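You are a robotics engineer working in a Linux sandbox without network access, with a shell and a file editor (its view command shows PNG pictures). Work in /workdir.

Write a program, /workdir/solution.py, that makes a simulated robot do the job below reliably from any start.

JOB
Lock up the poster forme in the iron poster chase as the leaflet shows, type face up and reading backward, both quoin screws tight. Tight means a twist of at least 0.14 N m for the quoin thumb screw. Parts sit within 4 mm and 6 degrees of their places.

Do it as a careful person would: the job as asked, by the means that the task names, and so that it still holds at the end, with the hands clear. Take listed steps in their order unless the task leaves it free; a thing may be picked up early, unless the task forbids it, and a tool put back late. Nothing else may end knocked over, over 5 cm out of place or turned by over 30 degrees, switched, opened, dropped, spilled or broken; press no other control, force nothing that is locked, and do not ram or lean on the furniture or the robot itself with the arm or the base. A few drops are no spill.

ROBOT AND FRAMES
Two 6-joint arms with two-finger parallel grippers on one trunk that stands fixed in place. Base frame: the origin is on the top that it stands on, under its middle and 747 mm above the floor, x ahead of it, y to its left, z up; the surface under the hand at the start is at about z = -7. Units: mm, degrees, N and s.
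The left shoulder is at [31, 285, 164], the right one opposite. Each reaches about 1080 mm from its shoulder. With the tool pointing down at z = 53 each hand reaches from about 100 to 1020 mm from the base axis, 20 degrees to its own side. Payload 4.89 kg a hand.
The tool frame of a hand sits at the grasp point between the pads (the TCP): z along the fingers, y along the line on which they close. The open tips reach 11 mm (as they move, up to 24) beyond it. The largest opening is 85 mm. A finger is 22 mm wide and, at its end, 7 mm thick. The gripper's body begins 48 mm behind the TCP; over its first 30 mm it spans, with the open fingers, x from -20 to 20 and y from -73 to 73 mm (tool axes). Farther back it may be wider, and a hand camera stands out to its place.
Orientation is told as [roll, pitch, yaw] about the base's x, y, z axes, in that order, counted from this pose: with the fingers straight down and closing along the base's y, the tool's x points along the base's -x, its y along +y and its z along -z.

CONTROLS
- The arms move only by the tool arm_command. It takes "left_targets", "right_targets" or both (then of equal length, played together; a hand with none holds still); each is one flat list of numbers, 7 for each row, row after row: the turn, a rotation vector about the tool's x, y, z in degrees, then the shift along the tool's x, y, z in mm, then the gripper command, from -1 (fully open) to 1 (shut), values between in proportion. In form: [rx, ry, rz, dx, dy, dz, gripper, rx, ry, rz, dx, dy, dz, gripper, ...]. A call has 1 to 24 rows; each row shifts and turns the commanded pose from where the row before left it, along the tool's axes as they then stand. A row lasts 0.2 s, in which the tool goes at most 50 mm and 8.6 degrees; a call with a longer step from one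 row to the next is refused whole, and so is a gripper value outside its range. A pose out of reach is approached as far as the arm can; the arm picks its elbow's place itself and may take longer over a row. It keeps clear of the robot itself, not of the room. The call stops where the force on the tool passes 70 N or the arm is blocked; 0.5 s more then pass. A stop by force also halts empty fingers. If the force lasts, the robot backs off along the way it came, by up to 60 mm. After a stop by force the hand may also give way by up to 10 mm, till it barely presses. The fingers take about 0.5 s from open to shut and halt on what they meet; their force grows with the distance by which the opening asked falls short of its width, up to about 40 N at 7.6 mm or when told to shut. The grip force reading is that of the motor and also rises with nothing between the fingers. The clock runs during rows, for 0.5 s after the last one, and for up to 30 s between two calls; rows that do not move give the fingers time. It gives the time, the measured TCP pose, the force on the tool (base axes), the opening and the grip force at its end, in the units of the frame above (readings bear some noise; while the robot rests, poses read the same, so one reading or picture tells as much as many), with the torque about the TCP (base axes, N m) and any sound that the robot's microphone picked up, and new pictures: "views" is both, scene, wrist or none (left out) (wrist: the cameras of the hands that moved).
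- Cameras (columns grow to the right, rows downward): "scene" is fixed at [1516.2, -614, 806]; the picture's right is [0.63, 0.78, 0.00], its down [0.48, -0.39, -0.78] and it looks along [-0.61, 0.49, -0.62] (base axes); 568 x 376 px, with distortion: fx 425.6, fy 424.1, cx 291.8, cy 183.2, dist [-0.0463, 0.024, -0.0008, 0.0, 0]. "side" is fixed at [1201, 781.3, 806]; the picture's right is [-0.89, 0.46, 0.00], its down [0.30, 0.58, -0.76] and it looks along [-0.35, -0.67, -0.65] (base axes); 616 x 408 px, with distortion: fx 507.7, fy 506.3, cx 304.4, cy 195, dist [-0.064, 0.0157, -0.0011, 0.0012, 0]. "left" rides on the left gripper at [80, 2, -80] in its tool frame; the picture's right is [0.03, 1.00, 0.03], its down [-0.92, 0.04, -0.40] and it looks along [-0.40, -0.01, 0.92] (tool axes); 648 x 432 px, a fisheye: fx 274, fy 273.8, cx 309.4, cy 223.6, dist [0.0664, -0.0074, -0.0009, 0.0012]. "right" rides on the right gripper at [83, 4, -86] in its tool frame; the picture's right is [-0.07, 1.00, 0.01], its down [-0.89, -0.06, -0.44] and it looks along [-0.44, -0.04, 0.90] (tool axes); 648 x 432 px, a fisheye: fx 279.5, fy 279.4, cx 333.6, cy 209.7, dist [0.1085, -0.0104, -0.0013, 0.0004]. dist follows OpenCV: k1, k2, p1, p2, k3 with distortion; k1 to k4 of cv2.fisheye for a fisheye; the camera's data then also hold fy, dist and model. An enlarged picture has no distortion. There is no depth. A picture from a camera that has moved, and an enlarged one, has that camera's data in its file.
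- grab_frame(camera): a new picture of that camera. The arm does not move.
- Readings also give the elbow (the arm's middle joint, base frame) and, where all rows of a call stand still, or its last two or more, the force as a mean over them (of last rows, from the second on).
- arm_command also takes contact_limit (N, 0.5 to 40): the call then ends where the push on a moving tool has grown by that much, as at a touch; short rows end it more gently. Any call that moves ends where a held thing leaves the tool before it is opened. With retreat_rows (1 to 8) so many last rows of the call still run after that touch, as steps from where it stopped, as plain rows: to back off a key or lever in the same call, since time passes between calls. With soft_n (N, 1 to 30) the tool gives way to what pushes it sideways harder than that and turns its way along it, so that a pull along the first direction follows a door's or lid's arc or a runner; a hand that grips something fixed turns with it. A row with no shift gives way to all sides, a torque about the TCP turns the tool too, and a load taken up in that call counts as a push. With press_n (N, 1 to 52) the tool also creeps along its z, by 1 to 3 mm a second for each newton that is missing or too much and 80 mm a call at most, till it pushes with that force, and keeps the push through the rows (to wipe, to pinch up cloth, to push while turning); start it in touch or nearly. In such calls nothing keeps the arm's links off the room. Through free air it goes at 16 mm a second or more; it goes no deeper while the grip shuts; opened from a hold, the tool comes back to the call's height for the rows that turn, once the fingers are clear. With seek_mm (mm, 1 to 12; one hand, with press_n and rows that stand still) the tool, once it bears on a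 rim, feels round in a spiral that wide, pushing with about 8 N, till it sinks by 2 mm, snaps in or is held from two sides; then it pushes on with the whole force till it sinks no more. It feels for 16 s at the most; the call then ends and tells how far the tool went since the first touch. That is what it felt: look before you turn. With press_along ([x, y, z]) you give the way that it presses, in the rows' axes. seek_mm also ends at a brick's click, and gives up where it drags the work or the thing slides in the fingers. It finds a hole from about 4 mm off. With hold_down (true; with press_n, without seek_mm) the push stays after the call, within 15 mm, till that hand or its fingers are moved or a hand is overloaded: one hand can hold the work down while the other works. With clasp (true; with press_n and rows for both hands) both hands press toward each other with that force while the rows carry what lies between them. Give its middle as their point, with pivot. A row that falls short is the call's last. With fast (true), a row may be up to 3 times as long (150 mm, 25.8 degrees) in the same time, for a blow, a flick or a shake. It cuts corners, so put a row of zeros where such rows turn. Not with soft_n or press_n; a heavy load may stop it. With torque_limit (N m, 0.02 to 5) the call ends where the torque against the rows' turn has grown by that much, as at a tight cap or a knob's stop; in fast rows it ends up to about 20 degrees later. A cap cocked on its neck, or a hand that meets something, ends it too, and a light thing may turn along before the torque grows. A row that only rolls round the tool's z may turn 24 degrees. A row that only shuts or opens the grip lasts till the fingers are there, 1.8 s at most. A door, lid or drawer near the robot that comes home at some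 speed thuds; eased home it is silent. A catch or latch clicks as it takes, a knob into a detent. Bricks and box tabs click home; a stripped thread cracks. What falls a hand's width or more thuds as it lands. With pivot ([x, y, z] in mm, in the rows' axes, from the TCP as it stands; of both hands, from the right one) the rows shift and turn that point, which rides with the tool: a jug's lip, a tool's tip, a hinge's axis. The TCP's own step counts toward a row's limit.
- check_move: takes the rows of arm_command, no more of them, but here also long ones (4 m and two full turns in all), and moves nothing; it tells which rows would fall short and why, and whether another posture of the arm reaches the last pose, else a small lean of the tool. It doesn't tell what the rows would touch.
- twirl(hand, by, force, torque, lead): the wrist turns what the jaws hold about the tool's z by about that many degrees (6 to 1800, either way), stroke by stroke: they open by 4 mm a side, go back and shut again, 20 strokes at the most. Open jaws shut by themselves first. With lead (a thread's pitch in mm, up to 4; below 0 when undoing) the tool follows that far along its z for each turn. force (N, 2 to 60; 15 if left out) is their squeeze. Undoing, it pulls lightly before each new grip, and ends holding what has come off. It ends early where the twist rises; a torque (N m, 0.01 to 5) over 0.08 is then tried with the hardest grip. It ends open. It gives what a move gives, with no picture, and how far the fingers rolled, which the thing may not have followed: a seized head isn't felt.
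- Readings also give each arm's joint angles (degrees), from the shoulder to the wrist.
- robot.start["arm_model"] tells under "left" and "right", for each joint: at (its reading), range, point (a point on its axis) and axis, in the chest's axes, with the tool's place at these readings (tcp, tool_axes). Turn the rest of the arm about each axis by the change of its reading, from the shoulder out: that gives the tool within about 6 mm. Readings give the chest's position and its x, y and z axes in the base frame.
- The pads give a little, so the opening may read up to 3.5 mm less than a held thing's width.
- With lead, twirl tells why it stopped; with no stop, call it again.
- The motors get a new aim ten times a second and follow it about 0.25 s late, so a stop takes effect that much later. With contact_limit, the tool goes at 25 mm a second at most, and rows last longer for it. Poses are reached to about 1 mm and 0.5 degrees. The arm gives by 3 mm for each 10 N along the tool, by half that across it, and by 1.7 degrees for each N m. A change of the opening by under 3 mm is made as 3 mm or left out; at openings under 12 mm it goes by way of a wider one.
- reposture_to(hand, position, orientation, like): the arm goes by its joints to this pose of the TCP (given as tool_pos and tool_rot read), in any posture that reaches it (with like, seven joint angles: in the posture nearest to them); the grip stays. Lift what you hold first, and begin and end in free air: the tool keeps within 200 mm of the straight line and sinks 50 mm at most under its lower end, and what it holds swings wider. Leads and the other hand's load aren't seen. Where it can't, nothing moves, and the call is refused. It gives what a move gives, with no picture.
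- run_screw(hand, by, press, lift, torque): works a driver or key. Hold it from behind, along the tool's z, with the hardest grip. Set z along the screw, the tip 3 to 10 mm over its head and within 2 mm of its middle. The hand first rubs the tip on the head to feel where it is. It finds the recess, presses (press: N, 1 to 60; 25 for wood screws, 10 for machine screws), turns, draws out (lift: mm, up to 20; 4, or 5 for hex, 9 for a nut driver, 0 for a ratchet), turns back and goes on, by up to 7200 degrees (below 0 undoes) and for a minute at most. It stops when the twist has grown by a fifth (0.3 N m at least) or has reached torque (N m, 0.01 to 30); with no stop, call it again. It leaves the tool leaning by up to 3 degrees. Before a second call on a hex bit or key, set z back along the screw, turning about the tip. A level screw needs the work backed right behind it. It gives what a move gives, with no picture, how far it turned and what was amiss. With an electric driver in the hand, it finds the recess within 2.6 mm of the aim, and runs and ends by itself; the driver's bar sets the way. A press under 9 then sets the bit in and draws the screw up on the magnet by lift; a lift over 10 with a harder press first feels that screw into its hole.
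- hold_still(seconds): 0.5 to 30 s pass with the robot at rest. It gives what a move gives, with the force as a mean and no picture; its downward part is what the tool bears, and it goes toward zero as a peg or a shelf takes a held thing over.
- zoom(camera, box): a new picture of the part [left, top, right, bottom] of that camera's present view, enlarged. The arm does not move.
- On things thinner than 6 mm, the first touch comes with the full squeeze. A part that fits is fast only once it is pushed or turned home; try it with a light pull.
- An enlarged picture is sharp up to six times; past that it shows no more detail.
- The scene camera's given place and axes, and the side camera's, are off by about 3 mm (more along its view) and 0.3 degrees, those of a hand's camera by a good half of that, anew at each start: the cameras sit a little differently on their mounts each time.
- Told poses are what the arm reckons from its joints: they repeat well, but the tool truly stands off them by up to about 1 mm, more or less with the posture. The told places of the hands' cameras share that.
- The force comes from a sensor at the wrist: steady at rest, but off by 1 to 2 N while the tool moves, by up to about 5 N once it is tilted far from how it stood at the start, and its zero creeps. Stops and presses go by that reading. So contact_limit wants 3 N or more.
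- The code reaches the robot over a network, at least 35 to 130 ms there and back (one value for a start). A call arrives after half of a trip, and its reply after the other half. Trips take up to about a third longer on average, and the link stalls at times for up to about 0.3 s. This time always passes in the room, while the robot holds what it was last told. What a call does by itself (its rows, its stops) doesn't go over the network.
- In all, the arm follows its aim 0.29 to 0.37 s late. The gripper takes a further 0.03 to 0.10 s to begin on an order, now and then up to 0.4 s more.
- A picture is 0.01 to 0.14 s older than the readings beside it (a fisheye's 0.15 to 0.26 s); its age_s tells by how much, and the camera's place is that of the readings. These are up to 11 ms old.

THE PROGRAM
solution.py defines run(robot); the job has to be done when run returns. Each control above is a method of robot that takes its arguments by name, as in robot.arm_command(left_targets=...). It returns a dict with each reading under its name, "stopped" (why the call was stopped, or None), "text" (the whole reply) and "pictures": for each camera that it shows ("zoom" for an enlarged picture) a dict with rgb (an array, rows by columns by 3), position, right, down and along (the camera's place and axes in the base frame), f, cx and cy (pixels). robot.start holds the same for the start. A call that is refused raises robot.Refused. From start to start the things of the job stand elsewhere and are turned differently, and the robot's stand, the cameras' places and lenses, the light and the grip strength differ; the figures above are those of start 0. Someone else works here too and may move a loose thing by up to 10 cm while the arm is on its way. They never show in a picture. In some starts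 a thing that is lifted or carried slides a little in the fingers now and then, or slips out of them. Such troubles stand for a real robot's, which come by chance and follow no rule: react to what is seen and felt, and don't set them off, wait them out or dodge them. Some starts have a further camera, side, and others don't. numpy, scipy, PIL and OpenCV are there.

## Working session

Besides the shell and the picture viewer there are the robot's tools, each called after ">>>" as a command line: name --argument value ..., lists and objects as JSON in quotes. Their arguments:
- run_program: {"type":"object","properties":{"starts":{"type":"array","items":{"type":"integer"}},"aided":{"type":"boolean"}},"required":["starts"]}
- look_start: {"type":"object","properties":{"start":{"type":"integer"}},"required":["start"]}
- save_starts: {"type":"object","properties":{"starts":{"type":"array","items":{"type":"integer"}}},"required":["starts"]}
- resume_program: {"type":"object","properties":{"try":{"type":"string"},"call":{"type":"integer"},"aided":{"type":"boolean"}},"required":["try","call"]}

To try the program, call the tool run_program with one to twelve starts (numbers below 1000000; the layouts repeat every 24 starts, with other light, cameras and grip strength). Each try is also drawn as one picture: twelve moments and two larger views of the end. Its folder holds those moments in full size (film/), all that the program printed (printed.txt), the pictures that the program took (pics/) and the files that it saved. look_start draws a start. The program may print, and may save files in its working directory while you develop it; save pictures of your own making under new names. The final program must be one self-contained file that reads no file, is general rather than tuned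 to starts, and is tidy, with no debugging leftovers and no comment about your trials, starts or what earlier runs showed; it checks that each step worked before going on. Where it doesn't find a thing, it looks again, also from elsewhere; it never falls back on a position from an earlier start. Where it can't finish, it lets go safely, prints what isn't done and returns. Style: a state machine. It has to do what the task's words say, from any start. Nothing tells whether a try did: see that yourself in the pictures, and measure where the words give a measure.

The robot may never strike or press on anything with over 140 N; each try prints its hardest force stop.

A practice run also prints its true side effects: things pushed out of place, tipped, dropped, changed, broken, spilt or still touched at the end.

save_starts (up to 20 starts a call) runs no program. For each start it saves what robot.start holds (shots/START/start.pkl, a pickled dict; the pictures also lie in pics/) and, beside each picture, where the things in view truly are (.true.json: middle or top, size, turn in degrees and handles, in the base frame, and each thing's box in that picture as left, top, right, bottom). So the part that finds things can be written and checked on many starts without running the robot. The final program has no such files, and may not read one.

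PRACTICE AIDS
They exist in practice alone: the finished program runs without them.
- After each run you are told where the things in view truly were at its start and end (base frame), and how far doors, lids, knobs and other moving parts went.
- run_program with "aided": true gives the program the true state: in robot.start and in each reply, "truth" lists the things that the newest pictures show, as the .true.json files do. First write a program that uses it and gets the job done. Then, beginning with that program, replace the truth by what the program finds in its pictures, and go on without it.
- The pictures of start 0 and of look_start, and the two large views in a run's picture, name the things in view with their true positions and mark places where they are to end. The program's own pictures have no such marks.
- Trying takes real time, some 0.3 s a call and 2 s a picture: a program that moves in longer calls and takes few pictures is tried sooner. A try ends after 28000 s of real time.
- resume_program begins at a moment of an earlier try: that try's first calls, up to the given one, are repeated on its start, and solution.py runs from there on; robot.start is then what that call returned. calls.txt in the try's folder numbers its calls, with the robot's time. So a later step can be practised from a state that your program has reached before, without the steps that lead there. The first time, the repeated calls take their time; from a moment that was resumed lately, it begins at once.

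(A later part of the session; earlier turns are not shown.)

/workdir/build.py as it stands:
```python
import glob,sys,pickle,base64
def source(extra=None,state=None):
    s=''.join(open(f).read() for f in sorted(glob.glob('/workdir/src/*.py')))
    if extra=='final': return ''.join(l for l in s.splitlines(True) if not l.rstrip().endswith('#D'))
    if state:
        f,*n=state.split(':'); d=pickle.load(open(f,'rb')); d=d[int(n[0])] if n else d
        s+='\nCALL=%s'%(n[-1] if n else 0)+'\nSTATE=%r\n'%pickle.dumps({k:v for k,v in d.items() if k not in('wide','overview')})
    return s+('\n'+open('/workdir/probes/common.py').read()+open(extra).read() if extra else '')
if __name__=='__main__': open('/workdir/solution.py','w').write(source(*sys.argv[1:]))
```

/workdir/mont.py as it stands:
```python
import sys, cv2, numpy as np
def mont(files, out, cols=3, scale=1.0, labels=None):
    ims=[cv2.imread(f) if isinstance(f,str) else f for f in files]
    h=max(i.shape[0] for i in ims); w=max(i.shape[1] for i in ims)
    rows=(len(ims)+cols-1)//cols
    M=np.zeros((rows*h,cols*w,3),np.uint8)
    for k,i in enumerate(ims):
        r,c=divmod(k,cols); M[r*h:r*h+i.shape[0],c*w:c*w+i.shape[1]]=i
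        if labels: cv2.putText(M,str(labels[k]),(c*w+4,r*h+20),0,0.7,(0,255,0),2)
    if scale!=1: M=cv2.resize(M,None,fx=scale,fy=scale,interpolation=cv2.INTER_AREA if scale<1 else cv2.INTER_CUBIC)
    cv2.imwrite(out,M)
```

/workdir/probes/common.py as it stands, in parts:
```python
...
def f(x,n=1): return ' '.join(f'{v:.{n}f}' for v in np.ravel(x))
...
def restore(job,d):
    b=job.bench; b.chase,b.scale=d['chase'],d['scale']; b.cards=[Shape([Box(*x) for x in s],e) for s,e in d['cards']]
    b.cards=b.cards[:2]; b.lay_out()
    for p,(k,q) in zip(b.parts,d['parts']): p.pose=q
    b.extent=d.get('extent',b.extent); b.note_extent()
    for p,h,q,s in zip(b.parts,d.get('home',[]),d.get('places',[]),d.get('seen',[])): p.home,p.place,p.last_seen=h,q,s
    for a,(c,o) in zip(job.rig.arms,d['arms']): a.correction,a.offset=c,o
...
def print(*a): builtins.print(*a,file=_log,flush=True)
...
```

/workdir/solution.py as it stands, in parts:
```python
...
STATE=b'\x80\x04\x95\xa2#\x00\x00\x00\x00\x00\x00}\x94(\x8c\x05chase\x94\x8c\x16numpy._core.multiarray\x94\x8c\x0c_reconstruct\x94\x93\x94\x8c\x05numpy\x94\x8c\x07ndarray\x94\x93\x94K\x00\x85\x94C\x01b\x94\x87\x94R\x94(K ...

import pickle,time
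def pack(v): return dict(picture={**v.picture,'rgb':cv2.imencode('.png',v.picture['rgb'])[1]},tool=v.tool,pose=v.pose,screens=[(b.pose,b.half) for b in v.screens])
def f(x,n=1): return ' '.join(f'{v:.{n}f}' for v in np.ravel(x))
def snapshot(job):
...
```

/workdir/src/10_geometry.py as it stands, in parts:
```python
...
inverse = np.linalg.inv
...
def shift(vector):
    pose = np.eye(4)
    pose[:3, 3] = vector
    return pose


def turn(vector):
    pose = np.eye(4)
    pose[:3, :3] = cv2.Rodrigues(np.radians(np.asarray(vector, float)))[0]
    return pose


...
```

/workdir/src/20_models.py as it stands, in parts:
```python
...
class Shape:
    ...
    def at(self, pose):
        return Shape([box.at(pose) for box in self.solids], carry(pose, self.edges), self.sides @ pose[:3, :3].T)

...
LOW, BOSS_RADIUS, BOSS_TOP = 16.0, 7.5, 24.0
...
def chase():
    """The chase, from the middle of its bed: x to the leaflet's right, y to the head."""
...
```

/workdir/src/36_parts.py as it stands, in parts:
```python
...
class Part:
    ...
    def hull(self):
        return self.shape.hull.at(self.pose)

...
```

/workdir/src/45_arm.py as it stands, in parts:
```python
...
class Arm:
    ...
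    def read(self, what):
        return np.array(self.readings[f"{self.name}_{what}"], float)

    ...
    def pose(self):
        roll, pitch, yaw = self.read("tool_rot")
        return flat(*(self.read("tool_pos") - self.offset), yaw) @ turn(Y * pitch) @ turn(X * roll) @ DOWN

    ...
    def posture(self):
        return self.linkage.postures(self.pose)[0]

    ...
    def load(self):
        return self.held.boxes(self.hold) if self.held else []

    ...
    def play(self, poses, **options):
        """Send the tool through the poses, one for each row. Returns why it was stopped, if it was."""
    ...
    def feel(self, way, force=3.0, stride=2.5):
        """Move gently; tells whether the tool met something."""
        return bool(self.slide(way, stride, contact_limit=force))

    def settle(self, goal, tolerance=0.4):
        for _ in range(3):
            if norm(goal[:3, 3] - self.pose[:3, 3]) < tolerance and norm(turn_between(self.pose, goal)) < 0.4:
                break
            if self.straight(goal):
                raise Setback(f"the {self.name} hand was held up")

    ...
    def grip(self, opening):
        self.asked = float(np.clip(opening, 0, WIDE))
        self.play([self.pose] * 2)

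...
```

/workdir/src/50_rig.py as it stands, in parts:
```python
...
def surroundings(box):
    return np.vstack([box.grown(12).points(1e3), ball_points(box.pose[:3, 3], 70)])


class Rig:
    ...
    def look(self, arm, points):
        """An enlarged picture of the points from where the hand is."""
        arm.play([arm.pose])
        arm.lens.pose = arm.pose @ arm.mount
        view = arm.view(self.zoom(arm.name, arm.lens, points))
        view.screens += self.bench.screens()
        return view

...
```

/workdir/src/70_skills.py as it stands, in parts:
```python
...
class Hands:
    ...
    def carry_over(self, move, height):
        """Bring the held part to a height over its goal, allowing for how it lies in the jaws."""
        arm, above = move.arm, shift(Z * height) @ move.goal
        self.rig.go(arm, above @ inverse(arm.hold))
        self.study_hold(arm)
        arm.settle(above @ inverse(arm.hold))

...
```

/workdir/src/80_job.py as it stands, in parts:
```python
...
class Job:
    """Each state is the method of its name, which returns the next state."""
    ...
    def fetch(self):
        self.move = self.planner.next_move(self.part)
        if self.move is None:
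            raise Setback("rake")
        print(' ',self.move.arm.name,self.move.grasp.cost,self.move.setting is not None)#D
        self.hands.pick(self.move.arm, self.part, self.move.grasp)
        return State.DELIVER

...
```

```bash
cd /workdir && cat src/70_skills.py src/80_job.py; cat off.py t_plan.py show.py dev.py
```

```text
# ----------------------------------------------------------------------------
# Handling a part: taking it, putting it down, pushing it home
# ----------------------------------------------------------------------------
class Hands:
    def __init__(self, rig, planner):
        self.rig, self.planner, self.bench = rig, planner, rig.bench

    def look_at(self, arm, part, play=5.0):
        """Find a part closely from where the hand is; if it isn't where it was, it is forgotten."""
        view = self.rig.look(arm, surroundings(part.hull))
        if not self.bench.confirm([view], part, play):
            raise Setback(f"the {part.kind} is not where it was")

    def pick(self, arm, part, grasp):
        self.rig.go(arm, shift(Z * HOVER) @ part.pose @ grasp.pose, min(grasp.width + 35, WIDE))
        expected = part.pose
        self.look_at(arm, part)
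        if norm(turn_between(expected, part.pose)) > 30:
            raise Setback(f"the {part.kind} lies the other way round")
        spare = next((spare for spare in (18, 12, 8, 5)
                      if self.planner.costs(arm, part, [part.pose], [grasp], spare + 1, 2)[0, 0] < np.inf), None)
        if spare is None:
            raise Setback(f"there is no room round the {part.kind}")
        tool = part.pose @ grasp.pose
        arm.asked = grasp.width + spare
        arm.settle(shift(Z * (part.hull.points(1e3)[:, 2].max() - self.bench.top + 6)) @ tool, 0.7)
        if arm.feel(tool[:3, 3] - arm.pose[:3, 3], 5, 4):
            raise Setback(f"the fingers met something beside the {part.kind}")
        arm.grip(grasp.width + 3)
        arm.grip(grasp.width - 10)
        print('  grip',f([grasp.width,arm.opening,arm.read('finger_force')]),'err',f(arm.pose[:3,3]-tool[:3,3]),'F',f(arm.force))#D
        if not -4.5 < arm.opening - grasp.width < 2:
            raise Setback(f"the jaws did not shut on the {part.kind}")
        arm.held, arm.hold, arm.gripped = part, inverse(arm.pose) @ part.pose, arm.opening
        arm.slide(Z * HOVER, 14)
        print('  lifted F',f(arm.force),f(arm.read('moment'),3))#D
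        self.study_hold(arm)

    def study_hold(self, arm):
        """See how the part lies in the jaws."""
        part, pads = arm.held, shift(Z * (tip_reach(arm.opening) - PAD_DEPTH))
        if arm.opening < arm.gripped - 3:
            raise Setback(f"the {part.kind} has slipped out of the jaws")
        view = self.rig.look(arm, surroundings(part.shape.hull.at(arm.pose @ arm.hold)))
        shape, tries = part.shape.at(inverse(pads) @ arm.hold), []
        for play, bonus in ((1, 0.08), (3, 0), (7, 0)):
            moved = arm.pose @ pads
            for spans in (dict(x=play, z=0.8 * play, ry=1.3 * play), dict(x=0.7, y=0.7, ry=1, rx=1, rz=1.5)):
                moved, _, support = fit([view], shape, moved, spans)
            tries.append((support + bonus, inverse(arm.pose) @ moved @ inverse(pads) @ arm.hold))
        dump('hold',view,part,arm.pose@pads,inverse(pads)@arm.hold); before=arm.hold#D
        support, arm.hold = max(tries, key=first)
        d=inverse(pads)@arm.hold@inverse(before)@pads; print('  hold',f(d[:3,3]),'r',f(turn_between(np.eye(4),d)),f([t[0] for t in tries],2))#D
        if support < 0.4:
            raise Setback(f"the {part.kind} lies askew in the jaws")

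    def let_go(self, arm, spare=5.0):
        part, arm.held = arm.held, None
        part.pose = self.bench.settled(part, arm.pose @ arm.hold)
        arm.grip(arm.opening + spare)
        arm.slide(Z * HOVER, 10)

    def carry_over(self, move, height):
        """Bring the held part to a height over its goal, allowing for how it lies in the jaws."""
        arm, above = move.arm, shift(Z * height) @ move.goal
        self.rig.go(arm, above @ inverse(arm.hold))
        self.study_hold(arm)
        arm.settle(above @ inverse(arm.hold))

    def lower(self, arm, goal):
        """Lower the held part until it bears; returns how far it stayed over its goal."""
        def height():
            return (arm.pose @ arm.hold)[2, 3] - goal[2, 3]

        if not arm.feel(Z * min(3 - height(), 0), 4, 4):
            arm.feel(Z * -(height() + 3), 3, 1.2)
        print('  lowered',f(height()),'off',f(carry(inverse(goal),(arm.pose@arm.hold)[:3,3])),'F',f(arm.force))#D
        return height()

    def put_aside(self, move):
        self.carry_over(move, HOVER)
        if self.lower(move.arm, move.goal) > 5:
            raise Setback(f"something is in the way of the {move.part.kind}")
        self.let_go(move.arm, 12)

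    def put_in(self, move):
        arm, setting = move.arm, move.setting
        self.carry_over(move, HOVER - setting.drop)
        if setting.drop:
            blocked = arm.feel((move.goal @ inverse(arm.hold) - arm.pose)[:3, 3], 3)
        else:
            blocked = self.lower(arm, move.goal) > 3
        if blocked:
            raise Setback(f"the {move.part.kind} does not go down into the chase")
        if setting.along is not None and not setting.drop:
            arm.slide(Z * 1.0)
            arm.feel(setting.along * 5, 3, 1.0)
            print('  slid',f(carry(inverse(move.part.place),(arm.pose@arm.hold)[:3,3])),'F',f(arm.force))#D
        self.let_go(arm)
        self.look_at(arm, move.part, 3)

    def seat(self, move):
        """Stand a screw in its boss."""
        arm, part = move.arm, move.part
        self.carry_over(move, 14)
        arm.settle(shift(Z * 4) @ move.goal @ inverse(arm.hold), 0.3)
        if self.lower(arm, move.goal) > -0.8:
            stopped = arm.play([arm.pose] * 3, press_n=4, seek_mm=3)
            print('  seek',stopped,arm.readings['text'][-400:],f(carry(inverse(move.goal),(arm.pose@arm.hold)[:3,3])))#D
        for _ in range(2):#D
            r=arm.call("twirl", hand=arm.name, by=1800, torque=0.22, lead=1.0)#D
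            print('  twirl',{k:v for k,v in r.items() if not k.startswith(('left','right','chest','text'))},[l for l in r['text'].split('\n') if not l.startswith(('left','right','chest'))],f(carry(inverse(move.goal),(arm.pose@arm.hold)[:3,3])),arm.posture[5])#D
        arm.held = None
        part.pose, part.home = part.place, True
        arm.asked = arm.opening
        arm.slide(Z * HOVER)
        self.rig.look(arm, surroundings(part.hull))#D

    def push(self, part, way):
        """Push a part in the chase until it bears."""
        arm, pose, opening, length = self.planner.push(part, way)
        self.rig.go(arm, shift(Z * HOVER) @ pose, opening)
        arm.settle(shift(Z * 24) @ pose, 0.6)
        if arm.feel(pose[:3, 3] - arm.pose[:3, 3], 4, 3):
            raise Setback(f"the fingers met something behind the {part.kind}")
        start = arm.pose
        touched = arm.feel(way * (length + 3), 6, 1.6)
        print('  pushed',touched,'open',opening,f([length,way@(arm.pose-start)[:3,3]]),'F',f(arm.force))#D
        part.pose = shift(way * (way @ (part.place - part.pose)[:3, 3])) @ part.pose
        arm.slide(way * -min(way @ (arm.pose - start)[:3, 3], 7), 4)
        arm.slide(Z * HOVER)
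        arm.grip(60)
        self.look_at(arm, part, 3)

# ----------------------------------------------------------------------------
# The job, as a state machine
# ----------------------------------------------------------------------------
class State(Enum):
    GET_BEARINGS = auto()
    MEASURE_CHASE = auto()
    SURVEY = auto()
    CHOOSE = auto()
    SEARCH = auto()
    FETCH = auto()
    DELIVER = auto()
    PUSH = auto()
    RECOVER = auto()
    END = auto()


class Job:
    """Each state is the method of its name, which returns the next state."""

    def __init__(self, robot):
        self.bench = Bench()
        self.rig = Rig(robot, self.bench)
        self.planner = Planner(self.rig)
        self.hands = Hands(self.rig, self.planner)
        self.wide, self.overview = [], []
        self.part, self.move = None, None
        self.setbacks = 0

    def run(self, state=State.GET_BEARINGS):
        while state is not State.END:
            note(self,state)#D
            try:
                state = getattr(self, state.name.lower())()
            except Setback as setback:
                print(setback)
                self.setbacks += 1
                state = State.RECOVER if self.setbacks < 4 else State.END

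    def get_bearings(self):
        """Find the chase and the cards from afar, with the hands raised."""
        bench, rig = self.bench, self.rig
        for arm in rig.arms:
            arm.slide(Z * max(430 - arm.pose[2, 3], 30), 40)
        afar = [View(rig.arms[0].call("grab_frame", camera=name)["pictures"][name]) for name in rig.fixed]
        self.wide += [*afar, *(rig.look_around(arm) for arm in rig.arms)]
        for view in self.wide[-2 - len(afar):]:
            bench.chase, bench.scale, support = find_chase(view, (100, -800), (1200, 800), 7, 5)
            print('chase',support)#D
            if support > 0.7:
                break
        else:
            raise Setback("the chase is not in sight")
        bench.cards = find_cards(self.wide, bench.chase, bench.top)
        return State.MEASURE_CHASE

    def feel_bed(self, arm):
        """The height of the chase's bed by this arm's readings, or None if it can't get there."""
        poses = np.array([self.bench.chase @ flat(x, y, tip_reach(0), yaw) @ DOWN
                          for x, y in ((-20, -10), (-50, -45), (55, -25)) for yaw in range(0, 360, 20)])
        space = self.rig.space(arm)
        rooms = np.min([space.arm_room(arm.linkage.postures(shift(Z * z) @ poses), 0) for z in (-5, 45)], 0)
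        if rooms.max() < 10:
            return None
        effort = norm((arm.linkage.postures(poses) - arm.posture) * EFFORT)
        arm.asked = 0.0
        self.rig.go(arm, shift(Z * 45) @ poses[np.argmax(np.minimum(rooms, 25) - effort / 100)])
        arm.slide(Z * -20)
        if not arm.feel(Z * -50, 3):
            raise Setback("the chase's bed was not felt")
        arm.slide(Z * 3)
        arm.feel(Z * -8, 3, 0.7)
        height = arm.pose[2, 3] - tip_reach(0)
        print('bed',arm.name,round(height,2),arm.force,round(self.bench.chase[2,3],1))#D
        arm.slide(Z * 50)
        arm.asked = WIDE
        return height

    def measure_chase(self):
        """Look at the empty chase from all sides and touch it; that also sets the hands' cameras right."""
        bench, views, heights = self.bench, [], {}
        for arm in self.rig.arms:
            own = []
            for distance in (290, 210, 210, 210):
                own += filter(None, [self.rig.visit(bench.chase[:3, 3], 150, distance, [arm], own)])
            if own and not views:
                spans = dict(x=14, y=14, z=12, rz=2)
                bench.chase = fit(own, CHASE.scaled(bench.scale), bench.chase, spans)[0]
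            height = self.feel_bed(arm) if own else None
            if height is not None:
                heights[arm] = height
            views += own
        if not heights:
            raise Setback("the chase is out of reach")
        bench.chase[2, 3] = next(iter(heights.values()))
        offsets = {arm: Z * (heights.get(arm, bench.chase[2, 3]) - bench.chase[2, 3]) for arm in self.rig.arms}
        bench.chase, bench.scale, support, hands = calibrate(views, bench.chase, bench.scale, offsets)
        print('calibrated',round(support,2),round(bench.scale,3),[h[1].round(1) for h in hands.values()])#D
        if support < 0.7:
            raise Setback("the chase was not seen well")
        for arm, (correction, offset) in hands.items():
            arm.correction, arm.offset = correction, offset
        bench.lay_out()
        return State.SURVEY

    def survey(self):
        """Find all the loose parts from above."""
        bench = self.bench
        for spot in ((400, -60), (0, -150), (-400, -40)):
            self.overview += filter(None, [self.rig.visit(carry(bench.chase, [*spot, 0]), 270, 420)])
        corners = Box.between([-700, -420, 0], [700, 330, 0]).at(bench.chase).points(1e4)
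        chart = Chart(self.overview, corners.min(0), corners.max(0), 2)
        identify(chart, bench.parts, bench.top, bench.fixtures(), ("screw", "block"))
        bench.note_extent()
        return State.CHOOSE

    def choose(self):
        """Decide what the first step of the leaflet that is still open needs."""
        steps = self.bench.parts[:-1]
        backing = dict(zip(steps[-4:-2], steps[-6:-4]))
        for part in steps:
            self.part = part
            if part.pose is None:
                return State.SEARCH
            if part.near_place(3.6 if part in backing.values() else 2.5, 3):
                continue
            if part in backing and not backing[part].home:
                self.part = backing[part]
                return State.PUSH
            if part.kind not in ("quoin", "screw") and part.near_place(FINGER_GAP + 4, 6):
                return State.PUSH
            return State.FETCH
        return State.END

    def search(self):
        """Look for a lost part round the spot where it was last seen."""
        bench, part, views = self.bench, self.part, []
        for _ in range(2):
            views += filter(None, [self.rig.visit(part.last_seen, 190, 290, shun=views)])
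            chart = Chart(views, part.last_seen - 200, part.last_seen + 200, 1.5)
            identify(chart, bench.parts, bench.top, bench.low(), FACES)
            if part.pose is not None:
                return State.CHOOSE
        raise Setback(f"the {part.kind} was not found")

    def fetch(self):
        self.move = self.planner.next_move(self.part)
        if self.move is None:
            raise Setback("rake")
        print(' ',self.move.arm.name,self.move.grasp.cost,self.move.setting is not None)#D
        self.hands.pick(self.move.arm, self.part, self.move.grasp)
        return State.DELIVER

    def deliver(self):
        if not self.move.setting:
            self.hands.put_aside(self.move)
        elif self.part.kind == "screw":
            self.hands.seat(self.move)
        else:
            self.hands.put_in(self.move)
            if self.part.kind == "quoin":
                screw = self.bench.parts[self.bench.parts.index(self.part) + 2]
                screw.place[:2, 3] = self.part.pose[:2, 3]
        return State.CHOOSE

    def push(self):
        self.hands.push(self.part, self.part.place[:3, 1])
        self.part.home = True
        return State.CHOOSE

    def recover(self):
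        for arm in self.rig.arms:
            if arm.held:
                return State.END
            if arm.pose[2, 3] < self.bench.top + 75:
                arm.slide(Z * HOVER)
        return State.CHOOSE
from dev import *
import build,time,sys,os; exec(build.source())
SC=dict(zip(range(24),[1.035,1.046,1.026,0.985,1.053,0.961,0.968,0.946,0.961,0.922,1.063,0.972,1.026,0.998,0.993,0.979,0.956,1.058,0.937,0.979,0.972,0.922,0.946,1.015]))
def unpack(d):
    v=View({**d['picture'],'rgb':cv2.imdecode(d['picture']['rgb'],1)},[Box(*b) for b in d['screens']]); v.tool=d['tool']
    if 'pose' in d: v.pose=d['pose']
    return v
GS=[0,1,2,4,5,7,9,10,12,16,17,20,21]
def gathered(s): return {k:[unpack(d) for d in L] for k,L in pickle.load(open(glob.glob(f'/workdir/runs/01[45]_start{s}/views.pkl')[0],'rb')).items()}
def f(x,n=2): return ' '.join(f'{v:.{n}f}' for v in np.ravel(x))
def corrected(s):
    G=gathered(s); T,k,H=pickle.load(open('/workdir/ch.pkl','rb'))[s]; d=start(s)
    M={h:inverse(G[h][0].tool)@G[h][0].told for h in H}
    for L in G.values():
        for v in L:
            if v.tool is not None:
                h=min(M,key=lambda h:np.abs(M[h]-inverse(v.tool)@v.told).sum()); v.arm=h
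                v.pose=shift(-H[h][1])@v.tool@H[h][0]@inverse(v.tool)@v.told
    return G,T,k,T[2,3]-12*k
def kind_of(n): return n[-1].upper() if 'letter' in n else {'beech furniture stick':'beech stick','brass rule':'rule','red side stick':'side stick','steel quoin':'quoin','quoin thumb screw':'screw'}[n]
def tpose(t,top): return flat(*t['centre'][:2],top,t['yaw'])
def cards_of(s): return [Box(*b) for c in pickle.load(open('/workdir/cards.pkl','rb'))[s] for b in c if c[1][0][1,3]>-400 and c[1][0][0,3]<900]
class Fake:
    class Refused(Exception): pass
    def __init__(s,d): s.start=d
def world(s,d=None):
    d=d or pickle.load(open('/workdir/worlds.pkl','rb'))[s]; job=Job(Fake(start(LAY[s%24]))); b=job.bench
    b.chase,b.scale=d['chase'],d['scale']; b.cards=[Shape([Box(*x) for x in s],e) for s,e in d['cards']]
    b.cards=b.cards[:2]; b.lay_out()
    for p,(k,q) in zip(b.parts,d['parts']): p.pose=q
    b.extent=d.get('extent',b.extent); b.note_extent()
    for p,h,q,s in zip(b.parts,d.get('home',[]),d.get('places',[]),d.get('seen',[])): p.home,p.place,p.last_seen=h,q,s
    return job
from off import *
from multiprocessing import Pool
cv2.setNumThreads(1)
def one(s):
    job=world(s); b=job.bench; P=Planner(job.rig); out=[]; t0=time.time()
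    for p in b.parts[:-1]:
        txt=''
        for _ in range(4):
            if p.pose is None: txt+='?'; break
            try: m=P.next_move(p)
            except Setback: txt+='END!'; break
            if m is None: txt+='RAKE'; break
            txt+=m.arm.name[0]
            if m.setting: break
            p.pose=m.goal
        else: txt+='LOOP!'
        p.pose=p.place
        if txt!='r': out.append(p.kind[:5]+':'+txt)
    print(s,f(time.time()-t0,0),' '.join(out),flush=True)
with Pool(2) as P: P.map(one,[int(a) for a in sys.argv[1:]] or range(24),1)
import sys,glob,cv2,numpy as np
def sheet(files,cols=4,w=375,h=260):
    ims=[]
    for f in files:
        im=cv2.imread(f) if isinstance(f,str) else f; k=min(w/im.shape[1],h/im.shape[0]); im=cv2.resize(im,None,fx=k,fy=k,interpolation=cv2.INTER_AREA)[:h,:w]
        o=np.zeros((h,w,3),'u1'); o[:im.shape[0],:im.shape[1]]=im
        if isinstance(f,str): cv2.putText(o,f.split('/')[-1][:-4],(2,14),0,.5,(0,255,255),1,cv2.LINE_AA)
        ims.append(o)
    ims+=[ims[0]*0]*(-len(ims)%cols)
    cv2.imwrite('/workdir/v/a.png',np.vstack([np.hstack(ims[i:i+cols]) for i in range(0,len(ims),cols)]))
if __name__=='__main__':
    F=sys.argv[1:]; c=min(len(F),4 if len(F)>6 or len(F)==4 else 3); w=min(1500//c,640); sheet(F,c,w,w*7//10)
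import json,glob,pickle,numpy as np,cv2
from mont import mont
def load(png):
    c=json.load(open(png[:-4]+'.json'))
    for k in ('position','right','down','along','dist'):
        if k in c: c[k]=np.array(c[k],float)
    c['rgb']=cv2.imread(png)[...,::-1].copy(); return c
def proj(c,P):
    d=np.asarray(P,float)-c['position']; x,y,z=d@c['right'],d@c['down'],d@c['along']
    fy=c.get('fy',c['f']); k=c.get('dist')
    if c.get('model')=='fisheye':
        r=np.hypot(x,y)+1e-9; th=np.arctan2(r,z); td=th*(1+k[0]*th**2+k[1]*th**4+k[2]*th**6+k[3]*th**8); a,b=td*x/r,td*y/r
    else:
        a,b=x/z,y/z
        if k is not None:
            r2=a*a+b*b; m=1+k[0]*r2+k[1]*r2*r2
            a,b=a*m+2*k[2]*a*b+k[3]*(r2+2*a*a), b*m+k[2]*(r2+2*b*b)+2*k[3]*a*b
    return np.stack([c['cx']+c['f']*a,c['cy']+fy*b],-1)
def ortho(c,x0,y0,z,half,res,yaw=0):
    g=np.arange(-half,half,res); A,B=np.meshgrid(g,g,indexing='ij'); t=np.radians(yaw)
    X=x0+A*np.cos(t)-B*np.sin(t); Y=y0+A*np.sin(t)+B*np.cos(t)
    uv=proj(c,np.stack([X,Y,0*X+z],-1)).astype('f4')
    return cv2.remap(c['rgb'][...,::-1].copy(),uv[...,0],uv[...,1],cv2.INTER_CUBIC)
def ray(c,uv):
    uv=np.asarray(uv,float).reshape(-1,1,2)
    K=np.array([[c['f'],0,c['cx']],[0,c.get('fy',c['f']),c['cy']],[0,0,1.]])
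    if c.get('model')=='fisheye': n=cv2.fisheye.undistortPoints(uv,K,c['dist'][:4])
    else: n=cv2.undistortPoints(uv,K,c.get('dist'))
    n=n.reshape(-1,2); d=n[:,:1]*c['right']+n[:,1:]*c['down']+c['along']
    return d/np.linalg.norm(d,axis=1,keepdims=True)
def onz(c,uv,z):
    d=ray(c,uv); return c['position']+d*((z-c['position'][2])/d[:,2:])
def tri(*obs):
    A=np.zeros((3,3));b=np.zeros(3)
    for c,uv in obs:
        d=ray(c,uv)[0];M=np.eye(3)-np.outer(d,d);A+=M;b+=M@c['position']
    return np.linalg.solve(A,b)
np.set_printoptions(precision=1,suppress=True,linewidth=200)
LAY={i:i for i in range(24)}; LAY[15]=63; LAY[19]=43
def truth(start):
    T={}
    for f in sorted(glob.glob(f'/workdir/shots/{LAY[start%24]}/pics/*.true.json')):
        for t in json.load(open(f))['things']: T[(t['name'],tuple(t['centre']))]=t
    return list(T.values())
def draw(view,shapes,scale=1,crop=None):
    im=cv2.resize(view.picture['rgb'][...,::-1].copy(),None,fx=scale,fy=scale,interpolation=cv2.INTER_AREA if scale<1 else cv2.INTER_CUBIC)
    for item in shapes:
        sh,T=item[:2]; P=sh.points@T[:3,:3].T+T[:3,3]; m=view.sees(P,[b.at(T) for b in sh.solids])
        uv=(view.project(P[m])+.5)*scale-.5
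        for p in uv: cv2.circle(im,tuple((p*16).astype(int)),8,(0,255,0),-1,cv2.LINE_AA,4)
        if len(item)>2 and len(uv): cv2.putText(im,item[2],tuple(uv.min(0).astype(int)),0,0.45,(255,0,0),1,cv2.LINE_AA)
    return im
def start(s): return pickle.load(open(f'/workdir/shots/{s}/start.pkl','rb'))
SHOTS=[*range(15),16,17,18,*range(20,25),29,33,43,53,57,63,67]
```

View /workdir/start0/pics/000_scene.png

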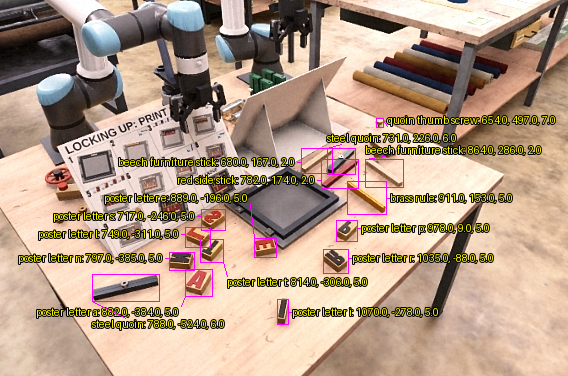

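```bash
cd /workdir && ls runs | tail -20; ls runs/020_start63 runs/020_start63/pics | head -80; tail -40 runs/020_start63/log.txt | cut -c1-600; cat plot_layouts.py; cat mkworlds.py; cat t_survey.py
```

```text
015_start9
016_start11
016_start13
016_start14
016_start18
016_start22
016_start23
016_start3
016_start43
016_start6
016_start63
016_start8
016_start9
017_start9
018_start9
019_start10
019_start63
020_start63
021_start63
022_start63
runs/020_start63:
S.pkl
calls.txt
calls2.txt
dump.pkl
film
film.png
log.txt
pics
printed.txt
solution.py

runs/020_start63/pics:
569_zoom.json
569_zoom.png
570_scene.json
570_scene.png
571_left.json
571_left.png
572_right.json
572_right.png
582_zoom.json
582_zoom.png
585_zoom.json
585_zoom.png
594_zoom.json
594_zoom.png
597_zoom.json
597_zoom.png
605_zoom.json
605_zoom.png
609_zoom.json
609_zoom.png
617_zoom.json
617_zoom.png
620_zoom.json
620_zoom.png
629_zoom.json
629_zoom.png
632_zoom.json
632_zoom.png
642_zoom.json
642_zoom.png
645_zoom.json
645_zoom.png
659_zoom.json
659_zoom.png
662_zoom.json
662_zoom.png
669_zoom.json
669_zoom.png
672_zoom.json
672_zoom.png
682_zoom.json
682_zoom.png
690_zoom.json
690_zoom.png
694_zoom.json
694_zoom.png
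698_zoom.json
698_zoom.png
701_zoom.json
701_zoom.png
704_zoom.json
704_zoom.png
  hold 0.7 -0.4 -0.3 r -0.2 -0.5 0.0 0.90 0.79 0.79
  lowered 1.2 off 0.6 -0.3 1.2 F 0.0 0.6 -2.0
  see quoin 0.83 moved 0.6 0.4 0.1 at -0.0 -0.7
[578] FETCH screw t 854.1
  left 0.0 True
  see screw 0.55 moved 1.5 0.0 0.0 at 502.9 121.0
  grip 24.5 24.5 87.7 err 0.2 -0.2 -0.1 F -0.1 1.7 0.1
  lifted F -0.1 0.8 -1.4 -0.130 -0.030 0.010
  hold -0.8 0.4 1.2 r 0.5 0.1 -2.5 0.84 0.79 0.78
  hold -0.5 -0.0 0.7 r 0.0 -0.3 -0.5 0.87 0.79 0.79
  lowered -1.8 off 0.3 -1.0 -1.8 F 0.8 0.9 1.2
  twirl {'stopped': 'the force on the tool passed its limit at 110 N (the readings are from after the stop); the commanded pose is now the measured one', 't': 908.5, 'hardest press of base, trunk or arm so far': '46 N', 'stops so far': '1, the hardest at 110 N', 'fingers rolled': 330.0, 'strokes': 3, 'pictures': {}} ['t: 908.5', 'hardest press of base, trunk or arm so far: 46 N', 'stops so far: 1, the hardest at 110 N', 'stopped: the force on the tool passed its limit at 110 N (the readings are from after the stop); the commanded pose is now the measured one', 'fingers rolled: 330.0', 'strokes
  twirl {'stopped': 'the jaws are shut, and hold nothing', 't': 910.7, 'hardest press of base, trunk or arm so far': '46 N', 'stops so far': '1, the hardest at 110 N', 'fingers rolled': 0.0, 'strokes': 0, 'pictures': {}} ['t: 910.7', 'hardest press of base, trunk or arm so far: 46 N', 'stops so far: 1, the hardest at 110 N', 'fingers rolled: 0.0', 'strokes: 0', 'stopped: the jaws are shut, and hold nothing'] 0.3 -1.6 1.7 -25.762102310447027
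[606] FETCH screw t 913.2
  left 5.5 False
  see screw 0.59 moved 1.5 0.1 0.0 at 332.7 78.8
  grip 24.5 24.7 75.0 err 0.1 0.3 -0.3 F 0.3 0.9 0.2
  lifted F 0.5 0.8 -1.5 -0.130 0.100 0.030
  hold -0.1 1.0 -0.0 r 1.1 0.7 -0.5 0.62 0.50 0.40
  hold -0.6 -0.2 1.2 r 0.3 -0.1 -0.6 0.83 0.76 0.75
  lowered -1.3 off 0.3 -0.1 -1.3 F 1.0 0.2 0.1
[626] FETCH screw t 941.9
  left 0.0 True
  see screw 0.65 moved -0.9 0.7 0.0 at 130.6 26.8
  grip 24.5 14.4 0.0 err 2.0 -1.5 8.7 F 0.6 0.5 0.1
the jaws did not shut on the screw
[633] RECOVER screw t 951.1
[634] FETCH screw t 952.6
  left 0.0 True
  see screw 0.33 moved 2.0 6.2 0.0 at 136.6 24.5
the screw is not where it was
[637] RECOVER screw t 954.8
[637] SEARCH screw t 954.8
[640] FETCH screw t 957.9
  right 0.0 True
  see screw 0.26 moved -0.1 1.5 0.0 at 137.5 22.7
the screw is not where it was
[644] RECOVER screw t 968.2
[644] SEARCH screw t 968.2
the screw was not found
import json,glob,pickle,numpy as np,cv2
from mont import mont
def proj(c,P):
    d=P-c['position']; x,y,z=d@c['right'],d@c['down'],d@c['along']
    k=c['dist']; a,b=x/z,y/z; r2=a*a+b*b; m=1+k[0]*r2+k[1]*r2*r2
    return c['cx']+c['f']*(a*m+2*k[2]*a*b+k[3]*(r2+2*a*a)), c['cy']+c['fy']*(b*m+k[2]*(r2+2*b*b)+2*k[3]*a*b)
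ims=[];L=[]
import sys
for i in map(int,sys.argv[1:]):
    T={}
    for f in glob.glob(f'/workdir/shots/{i}/pics/*.true.json'):
        for t in json.load(open(f))['things']:
            T[(t['name'],tuple(t['centre']))]=t
    if not T: continue
    d=pickle.load(open(f'shots/{i}/start.pkl','rb')); c=d['pictures']['scene']
    S=5
    X,Y=np.meshgrid(np.arange(-100,1300,S),np.arange(-800,800,S),indexing='ij')
    u,v=proj(c,np.stack([X,Y,0*X-5],-1).astype(float))
    im=cv2.remap(c['rgb'][...,::-1].copy(),u.astype('f4'),v.astype('f4'),1)
    for t in T.values():
        cv2.circle(im,(int((t['centre'][1]+800)/S),int((t['centre'][0]+100)/S)),2,(255,0,255),-1)
    for y in (420,-420): cv2.circle(im,(int((y+800)/S),int(160/S)),int(900/S),(255,0,0),1); cv2.circle(im,(int((y+800)/S),int(160/S)),3,(255,0,0),-1)
    ims.append(im);L.append(i)
    print(i,[int(min(np.hypot(t['centre'][0]-60,t['centre'][1]-y) for y in (420,-420))) for t in T.values()])
mont(ims,'v/a.png',6,1,L)
from off import *
from multiprocessing import Pool
cv2.setNumThreads(1)
CH=pickle.load(open('ch.pkl','rb')); PP=pickle.load(open('parts.pkl','rb'))
def one(s):
    if s in GS:
        G,T,k,top=corrected(s); V=G['fixed']+G['cards']; parts=[p for p in PP[s] if p[1] is not None]
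    else:
        V=[View(p) for p in start(LAY[s])['pictures'].values()]; k=SC[s]; parts=[]
        top=np.mean([t['centre'][2] for t in truth(s) if 'letter' in t['name']])-11.65*k
        T,_,sup=find_chase(View(start(LAY[s])['pictures']['scene']),(100,-800),(1200,800),top+12*k,5)
    for t in truth(s):
        if not any(n==kind_of(t['name']) and norm(p[:2,3]-t['centre'][:2])<20 for n,p in parts): parts.append((kind_of(t['name']),tpose(t,top)))
    C=find_cards(V,T,top); out=[]
    for n in KINDS+['block']:
        i=next((i for i,p in enumerate(parts) if p[0]==n),None); out.append((n,None if i is None else parts.pop(i)[1]))
    print(s,f([*T[:3,3],heading(T[:,0]),k*100],0),[f([*carry(inverse(T),c.solids[1].pose[:3,3])[:2],heading((inverse(T)@c.solids[1].pose)[:,0]),c.solids[1].half[1]*2],0) for c in C])
    return dict(chase=T,scale=k,cards=[([(x.pose,x.half) for x in c.solids],c.edges) for c in C],parts=out,arms=[])
with Pool(2) as P: pickle.dump(P.map(one,range(24),1),open('worlds.pkl','wb'))
from off import *
from multiprocessing import Pool
cv2.setNumThreads(1)
def one(s):
    t0=time.time(); G,T,k,top=corrected(s); V=G['survey']; CB=cards_of(s)
    for v in V: v.screens+=CB
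    c=Box.between([-640,-380,0],[640,260,0]).at(T).points(1e4); ch=Chart(V,c.min(0),c.max(0),2)
    parts=[Part(n,SHAPES[n].scaled(k)) for n in [*SHAPES,'beech stick','quoin','screw']]
    identify(ch,parts,top,CB[1::2]+[CHASE.scaled(k).solids[-1].at(T)],('screw','block'))
    bad=[]
    for t in truth(s):
        n=kind_of(t['name']); per=360 if n in 'TRPELAS' else 180
        if not any(p.kind==n and p.pose is not None and norm(p.pose[:2,3]-t['centre'][:2])<3 and p.pose[2,2]>.9 and (n=='screw' or abs(wrap(heading(p.pose[:,0])-t['yaw'],per))<3) for p in parts): bad.append(n)
    b=[p for p in parts if p.kind=='block'][0]; ex=''
    if b.pose is not None:
        sh=b.shape; M=[v.sees(carry(b.pose,sh.points),[b.hull]) for v in V]
        q,sup=align(V,lambda q:[carry(shift([q[0],q[1],0])@b.pose,(sh.points[m]-Z*11)*(1+q[2:])+Z*11) for m in M],[sh.tangents[m]@b.pose[:3,:3].T for m in M],[3,3,.08],[.05,.05],3); ex=f((1+q[2:])*[94,36,21.5],1)+' '+f([k,sup.mean()])
    print(s,f(time.time()-t0,0),'missing',[p.kind for p in parts if p.pose is None],'bad',bad,[(p.kind,round(p.pose[2,2])) for p in parts if p.pose is not None and p.pose[2,2]<.9],ex)
    return [(p.kind,p.pose) for p in parts]
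with Pool(2) as P: pickle.dump(dict(zip(GS,P.map(one,GS,1))),open('parts.pkl','wb'))
```

```bash
cd /workdir && awk '$1>=578 && $1<=606' runs/020_start63/calls2.txt | cut -c1-330; cat runs/020_start63/printed.txt | cut -c1-1500; python show.py runs/020_start63/pics/{582,594,597,605,629,642}_zoom.png
```

```text
579 left arm_command 641.0 408.5 78.0 P -12 466 78 -0 -0 -1 F -0.2 1.1 -0.2 o 59.5  HP: 46 N
580 left arm_command 641.0 408.4 78.0 P -12 466 78 -0 -0 -1 F 0.1 0.9 -0.2 o 59.5  HP: 46 N
582 left arm_command 642.7 408.5 70.8 P -12 467 71 -0 0 -1 F 0.6 0.7 -0.5 o 42.7  HP: 46 N
583 left arm_command 642.7 408.4 70.7 P -12 468 71 -0 -0 -2 F 0.4 0.9 -0.3 o 42.7  HP: 46 N
584 left arm_command 642.2 407.6 70.7 P -12 465 71 0 0 -1 F 0.3 0.7 -0.3 o 42.7  HP: 46 N
585 left arm_command 642.7 408.0 37.9 P -12 466 38 0 0 -1 F 0.1 1.5 -0.1 o 42.7  HP: 46 N
586 left arm_command 642.7 408.0 37.9 P -12 466 38 0 0 -1 F 0.1 1.2 -0.2 o 27.6  HP: 46 N
587 left arm_command 642.7 408.0 38.0 P -12 466 38 0 0 -1 F -0.1 1.7 0.1 o 24.5  HP: 46 N
588 left arm_command 641.9 408.5 77.9 P -12 465 78 0 0 -1 F -0.1 0.8 -1.4 o 24.5  HP: 46 N
589 left arm_command 642.0 408.5 77.7 P -12 465 78 0 0 -1 F -0.1 1.0 -1.5 o 24.5  HP: 46 N
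591 left arm_command 789.7 -87.0 88.8 P 26 778 89 0 -0 4 F 0.0 1.0 -0.7 o 24.5  HP: 46 N
592 left arm_command 789.3 -87.8 88.5 P 26 778 88 0 -0 4 F 0.5 1.1 -0.6 o 24.5  HP: 46 N
594 left arm_command 788.1 -87.7 89.6 P 26 776 90 0 -1 4 F 0.0 1.3 -1.1 o 24.5  HP: 46 N
595 left arm_command 788.0 -88.1 88.3 P 26 779 88 -0 -1 4 F 0.5 1.7 -0.1 o 24.5  HP: 46 N
596 left arm_command 787.1 -87.3 88.8 P 26 778 89 -0 -0 4 F -0.2 0.7 -0.7 o 24.5  HP: 46 N
597 left arm_command 787.4 -89.1 79.4 P 26 777 79 0 -1 4 F -0.4 0.6 -0.2 o 24.5  HP: 46 N
598 left arm_command 788.1 -88.0 79.5 P 26 777 80 0 0 4 F -0.2 0.9 -0.3 o 24.5  HP: 46 N
599 left arm_command 787.3 -87.3 79.2 P 26 778 79 -0 -1 4 F 0.1 0.7 -0.9 o 24.5  HP: 46 N
600 left arm_command 787.7 -87.3 77.6 P 26 779 78 -0 -1 4 F -0.1 0.3 -1.0 o 24.5  HP: 46 N
601 left arm_command 787.5 -87.1 73.3 P 26 778 73 -0 -1 4 F 0.8 0.9 1.2 o 24.5  HP: 46 N
602 left twirl 788.0 -87.9 76.7 P 26 780 77 -1 -1 -26 F -0.2 1.7 3.9 o 0.0 HP: 46 N  stopped: the force on the tool passed its limit at 110 N (the readings are from after the stop); the commanded pose is now the measured one fingers rolled: 330.0 strokes: 3
603 left twirl 787.6 -87.5 76.8 P 26 780 77 -1 -1 -26 F 0.4 0.4 -0.5 o 0.0 HP: 46 N  fingers rolled: 0.0 strokes: 0 stopped: the jaws are shut, and hold nothing
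604 left arm_command 787.7 -87.4 116.7 P 26 780 117 -1 -1 -26 F 0.5 1.5 -0.3 o 0.0  HP: 46 N 
605 left arm_command 787.7 -87.4 116.6 P 26 781 117 -1 -1 -26 F 0.4 1.3 -0.5 o 0.0  HP: 46 N 
```

View /workdir/v/a.png

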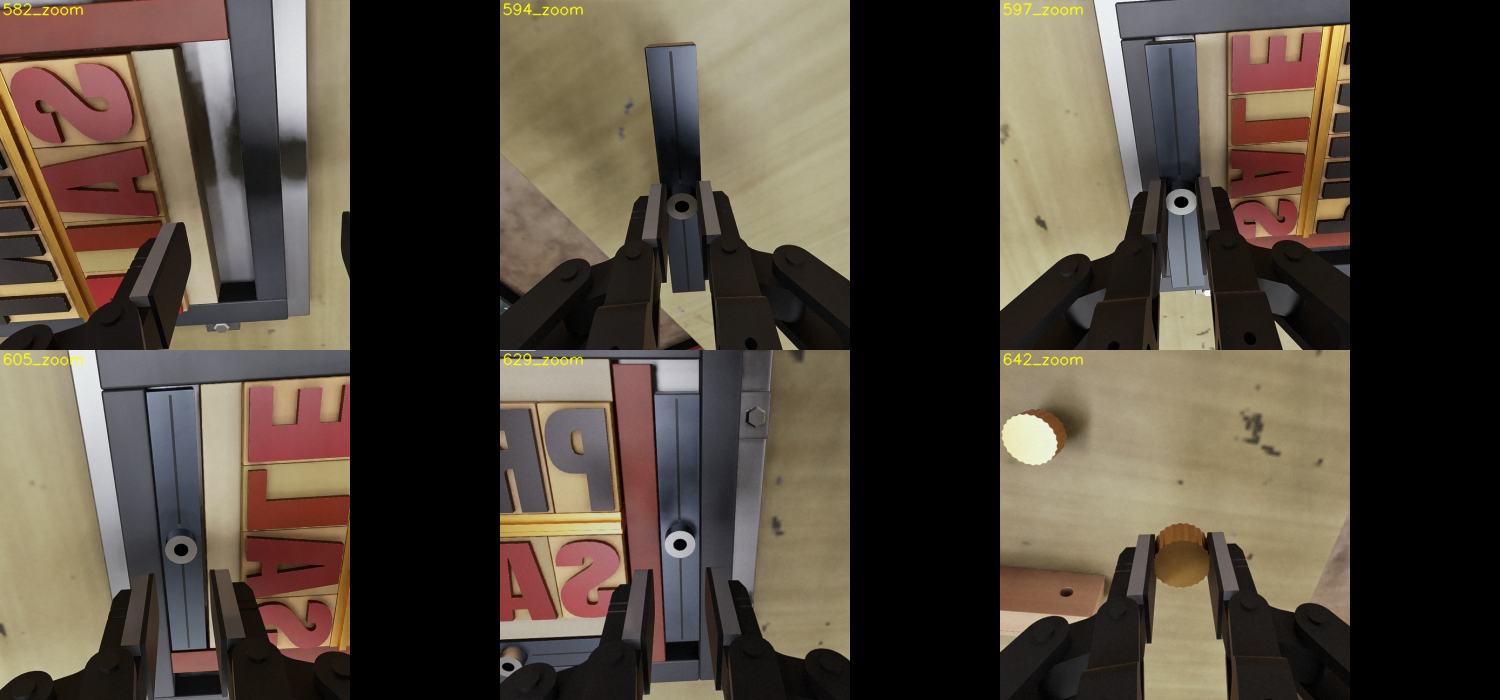

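```bash
cd /workdir && python show.py runs/020_start63/pics/{632,645,659,662,682,690,694,698}_zoom.png; tail -5 runs/020_start63/calls.txt | cut -c1-200; head -3 runs/020_start63/calls.txt | cut -c1-200; python -c "
import pickle;print(list(pickle.load(open('runs/020_start63/S.pkl','rb'))))"
```

```text
646 971.3 s arm_command
647 971.5 s zoom
648 978.5 s arm_command
649 979.4 s arm_command
650 979.5 s zoom
1 1.7 s arm_command
2 3.4 s arm_command
3 3.5 s grab_frame
[523, 532, 544, 554, 566, 578, 590, 606, 616, 626, 633, 634, 637, 640, 644]
```

View /workdir/v/a.png

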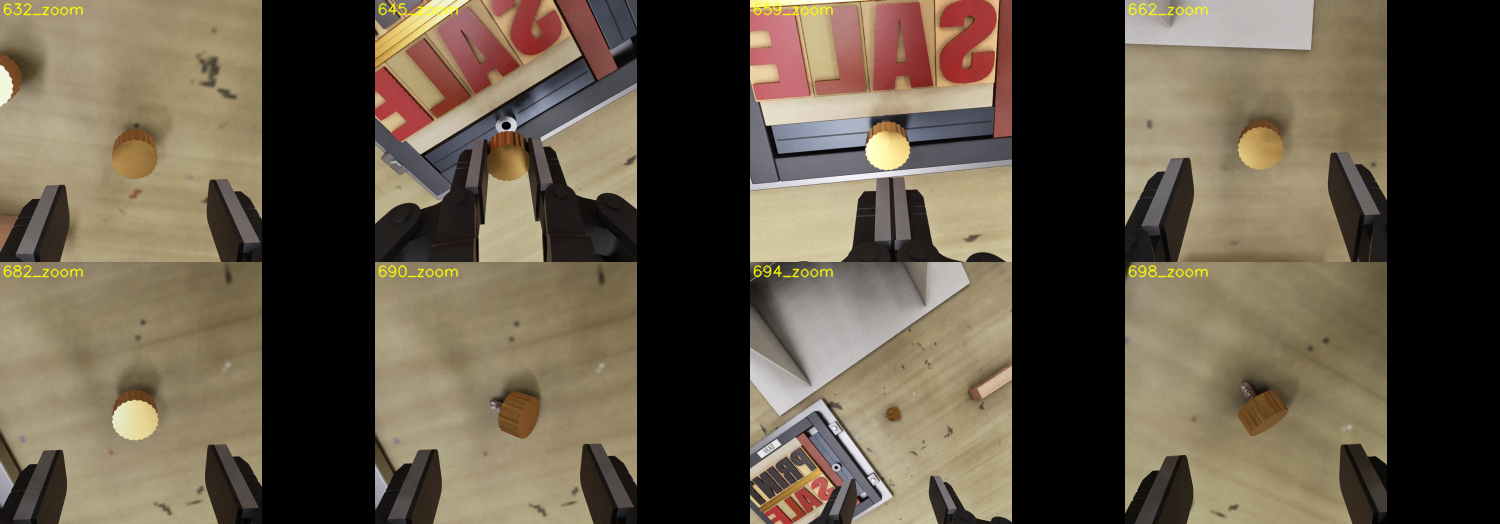

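```bash
cd /workdir && cat > probes/screw.py <<'E'
def main(robot):
    job=Job(robot); restore(job,pickle.loads(STATE)); H=job.hands; b=job.bench; rig=job.rig
    part=b.parts[-3]; job.part=part; job.fetch(); m=job.move; arm=m.arm
    def st(tag,r=None):
        print(tag,'z',f((arm.pose[2,3]-z0),2),'xy',f((arm.pose-aim)[:2,3],2),'roll',f(arm.posture[5]),'F',f(arm.force),'M',f(arm.read('moment'),3),'o',arm.opening,r or '',{k:v for k,v in arm.readings.items() if 'sound' in k or 'heard' in k})
    z0=(b.chase[2,3]+b.scale*BOSS_TOP)+m.grasp.pose[2,3]
    H.carry_over(m,14)
    aim=m.goal@inverse(arm.hold); aim[2,3]=z0
    arm.settle(shift(Z*4)@aim,0.3); st('over')
    rig.look(arm,surroundings(part.shape.hull.at(arm.pose@arm.hold)))
    for i in range(5):
        t=arm.feel(Z*-4,3,0.8); st('down',t)
        if t: break
    rig.look(arm,surroundings(part.shape.hull.at(arm.pose@arm.hold)))
    r=arm.play([arm.pose]*3,press_n=4,seek_mm=2); st('seek',arm.readings['text'][-300:].replace('\n',' '))
    rig.look(arm,surroundings(part.shape.hull.at(arm.pose@arm.hold)))
    for k in range(14):
        for j in range(2):
            p=arm.pose
            r=arm.play([p@turn(Z*12*i) for i in range(1,6)],press_n=3,torque_limit=0.1); st('turn',r)
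            if r: break
        if r: break
        if k<2: rig.look(arm,surroundings(part.shape.hull.at(arm.pose@arm.hold)))
        arm.grip(33); st('open')
        if k<2: rig.look(arm,surroundings(part.shape.hull.at(arm.pose@arm.hold)))
        p=arm.pose; arm.play([p@turn(Z*-20*i) for i in range(1,7)])
        arm.grip(22); st('shut')
        if arm.opening<23: break
    arm.grip(33); st('open')
    rig.look(arm,surroundings(part.shape.hull.at(arm.pose@arm.hold)))
E
python build.py probes/screw.py runs/020_start63/S.pkl:578
```

```text
(no output)
```

>>> resume_program --try "020_start63" --call 578

```text
start 63: the program ran to its end; ended at 926 s after 47 calls; force stops 0; side effects: none; picture: runs/023_start63/film.png
truly, at the start (base frame, mm): poster letter p middle [874.0, -364.0, 9.0], turned 130.0 degrees; poster letter r middle [666.0, -331.0, 9.0], turned -155.0 degrees; poster letter i middle [703.0, -466.0, 9.0], turned 160.0 degrees; poster letter n middle [704.0, -248.0, 9.0], turned -164.0 degrees; poster letter t middle [884.0, -442.0, 9.0], turned 75.0 degrees; poster letter s middle [641.0, -250.0, 9.0], turned 95.0 degrees; poster letter a middle [928.0, -105.0, 9.0], turned -156.0 degrees; poster letter l middle [905.0, -252.0, 9.0], turned 146.0 degrees; poster letter e middle [829.0, -259.0, 9.0], turned -79.0 degrees; beech furniture stick middle [962.0, 66.0, 6.0], turned 154.0 degrees; beech furniture stick middle [708.0, 138.0, 6.0], turned 70.0 degrees; brass rule middle [855.0, 427.0, 9.0], turned -138.0 degrees; red side stick middle [610.0, 166.0, 6.0], turned 97.0 degrees; steel quoin middle [834.0, 249.0, 10.0], turned -150.0 degrees; steel quoin middle [784.0, -566.0, 10.0], turned 154.0 degrees;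 quoin thumb screw middle [615.0, 332.0, 11.0], turned 68.0 degrees
truly, at the end (base frame, mm): poster letter p middle [673.0, -41.0, 21.0], turned 93.0 degrees; poster letter r middle [674.0, -72.0, 21.0], turned 93.0 degrees; poster letter i middle [676.0, -95.0, 21.0], turned -87.0 degrees; poster letter n middle [677.0, -119.0, 21.0], turned 93.0 degrees; poster letter t middle [678.0, -150.0, 21.0], turned 93.0 degrees; poster letter s middle [734.0, -41.0, 21.0], turned 93.0 degrees; poster letter a middle [736.0, -78.0, 21.0], turned 93.0 degrees; poster letter l middle [737.0, -112.0, 21.0], turned 93.0 degrees; poster letter e middle [739.0, -145.0, 21.0], turned 93.0 degrees; beech furniture stick middle [769.0, -90.0, 17.0], turned 93.0 degrees; beech furniture stick middle [643.0, -97.0, 17.0], turned 93.0 degrees; brass rule middle [706.0, -93.0, 21.0], turned 93.0 degrees; red side stick middle [714.0, -15.0, 17.0], turned 3.0 degrees; steel quoin middle [711.0, 3.0, 21.0], turned -177.0 degrees; steel quoin middle [789.0, -88.0, 21.0], turned -87.0 degrees; quoin thumb screw middle [615.0, 332.0, 11.0], turned 68.0 degrees
```

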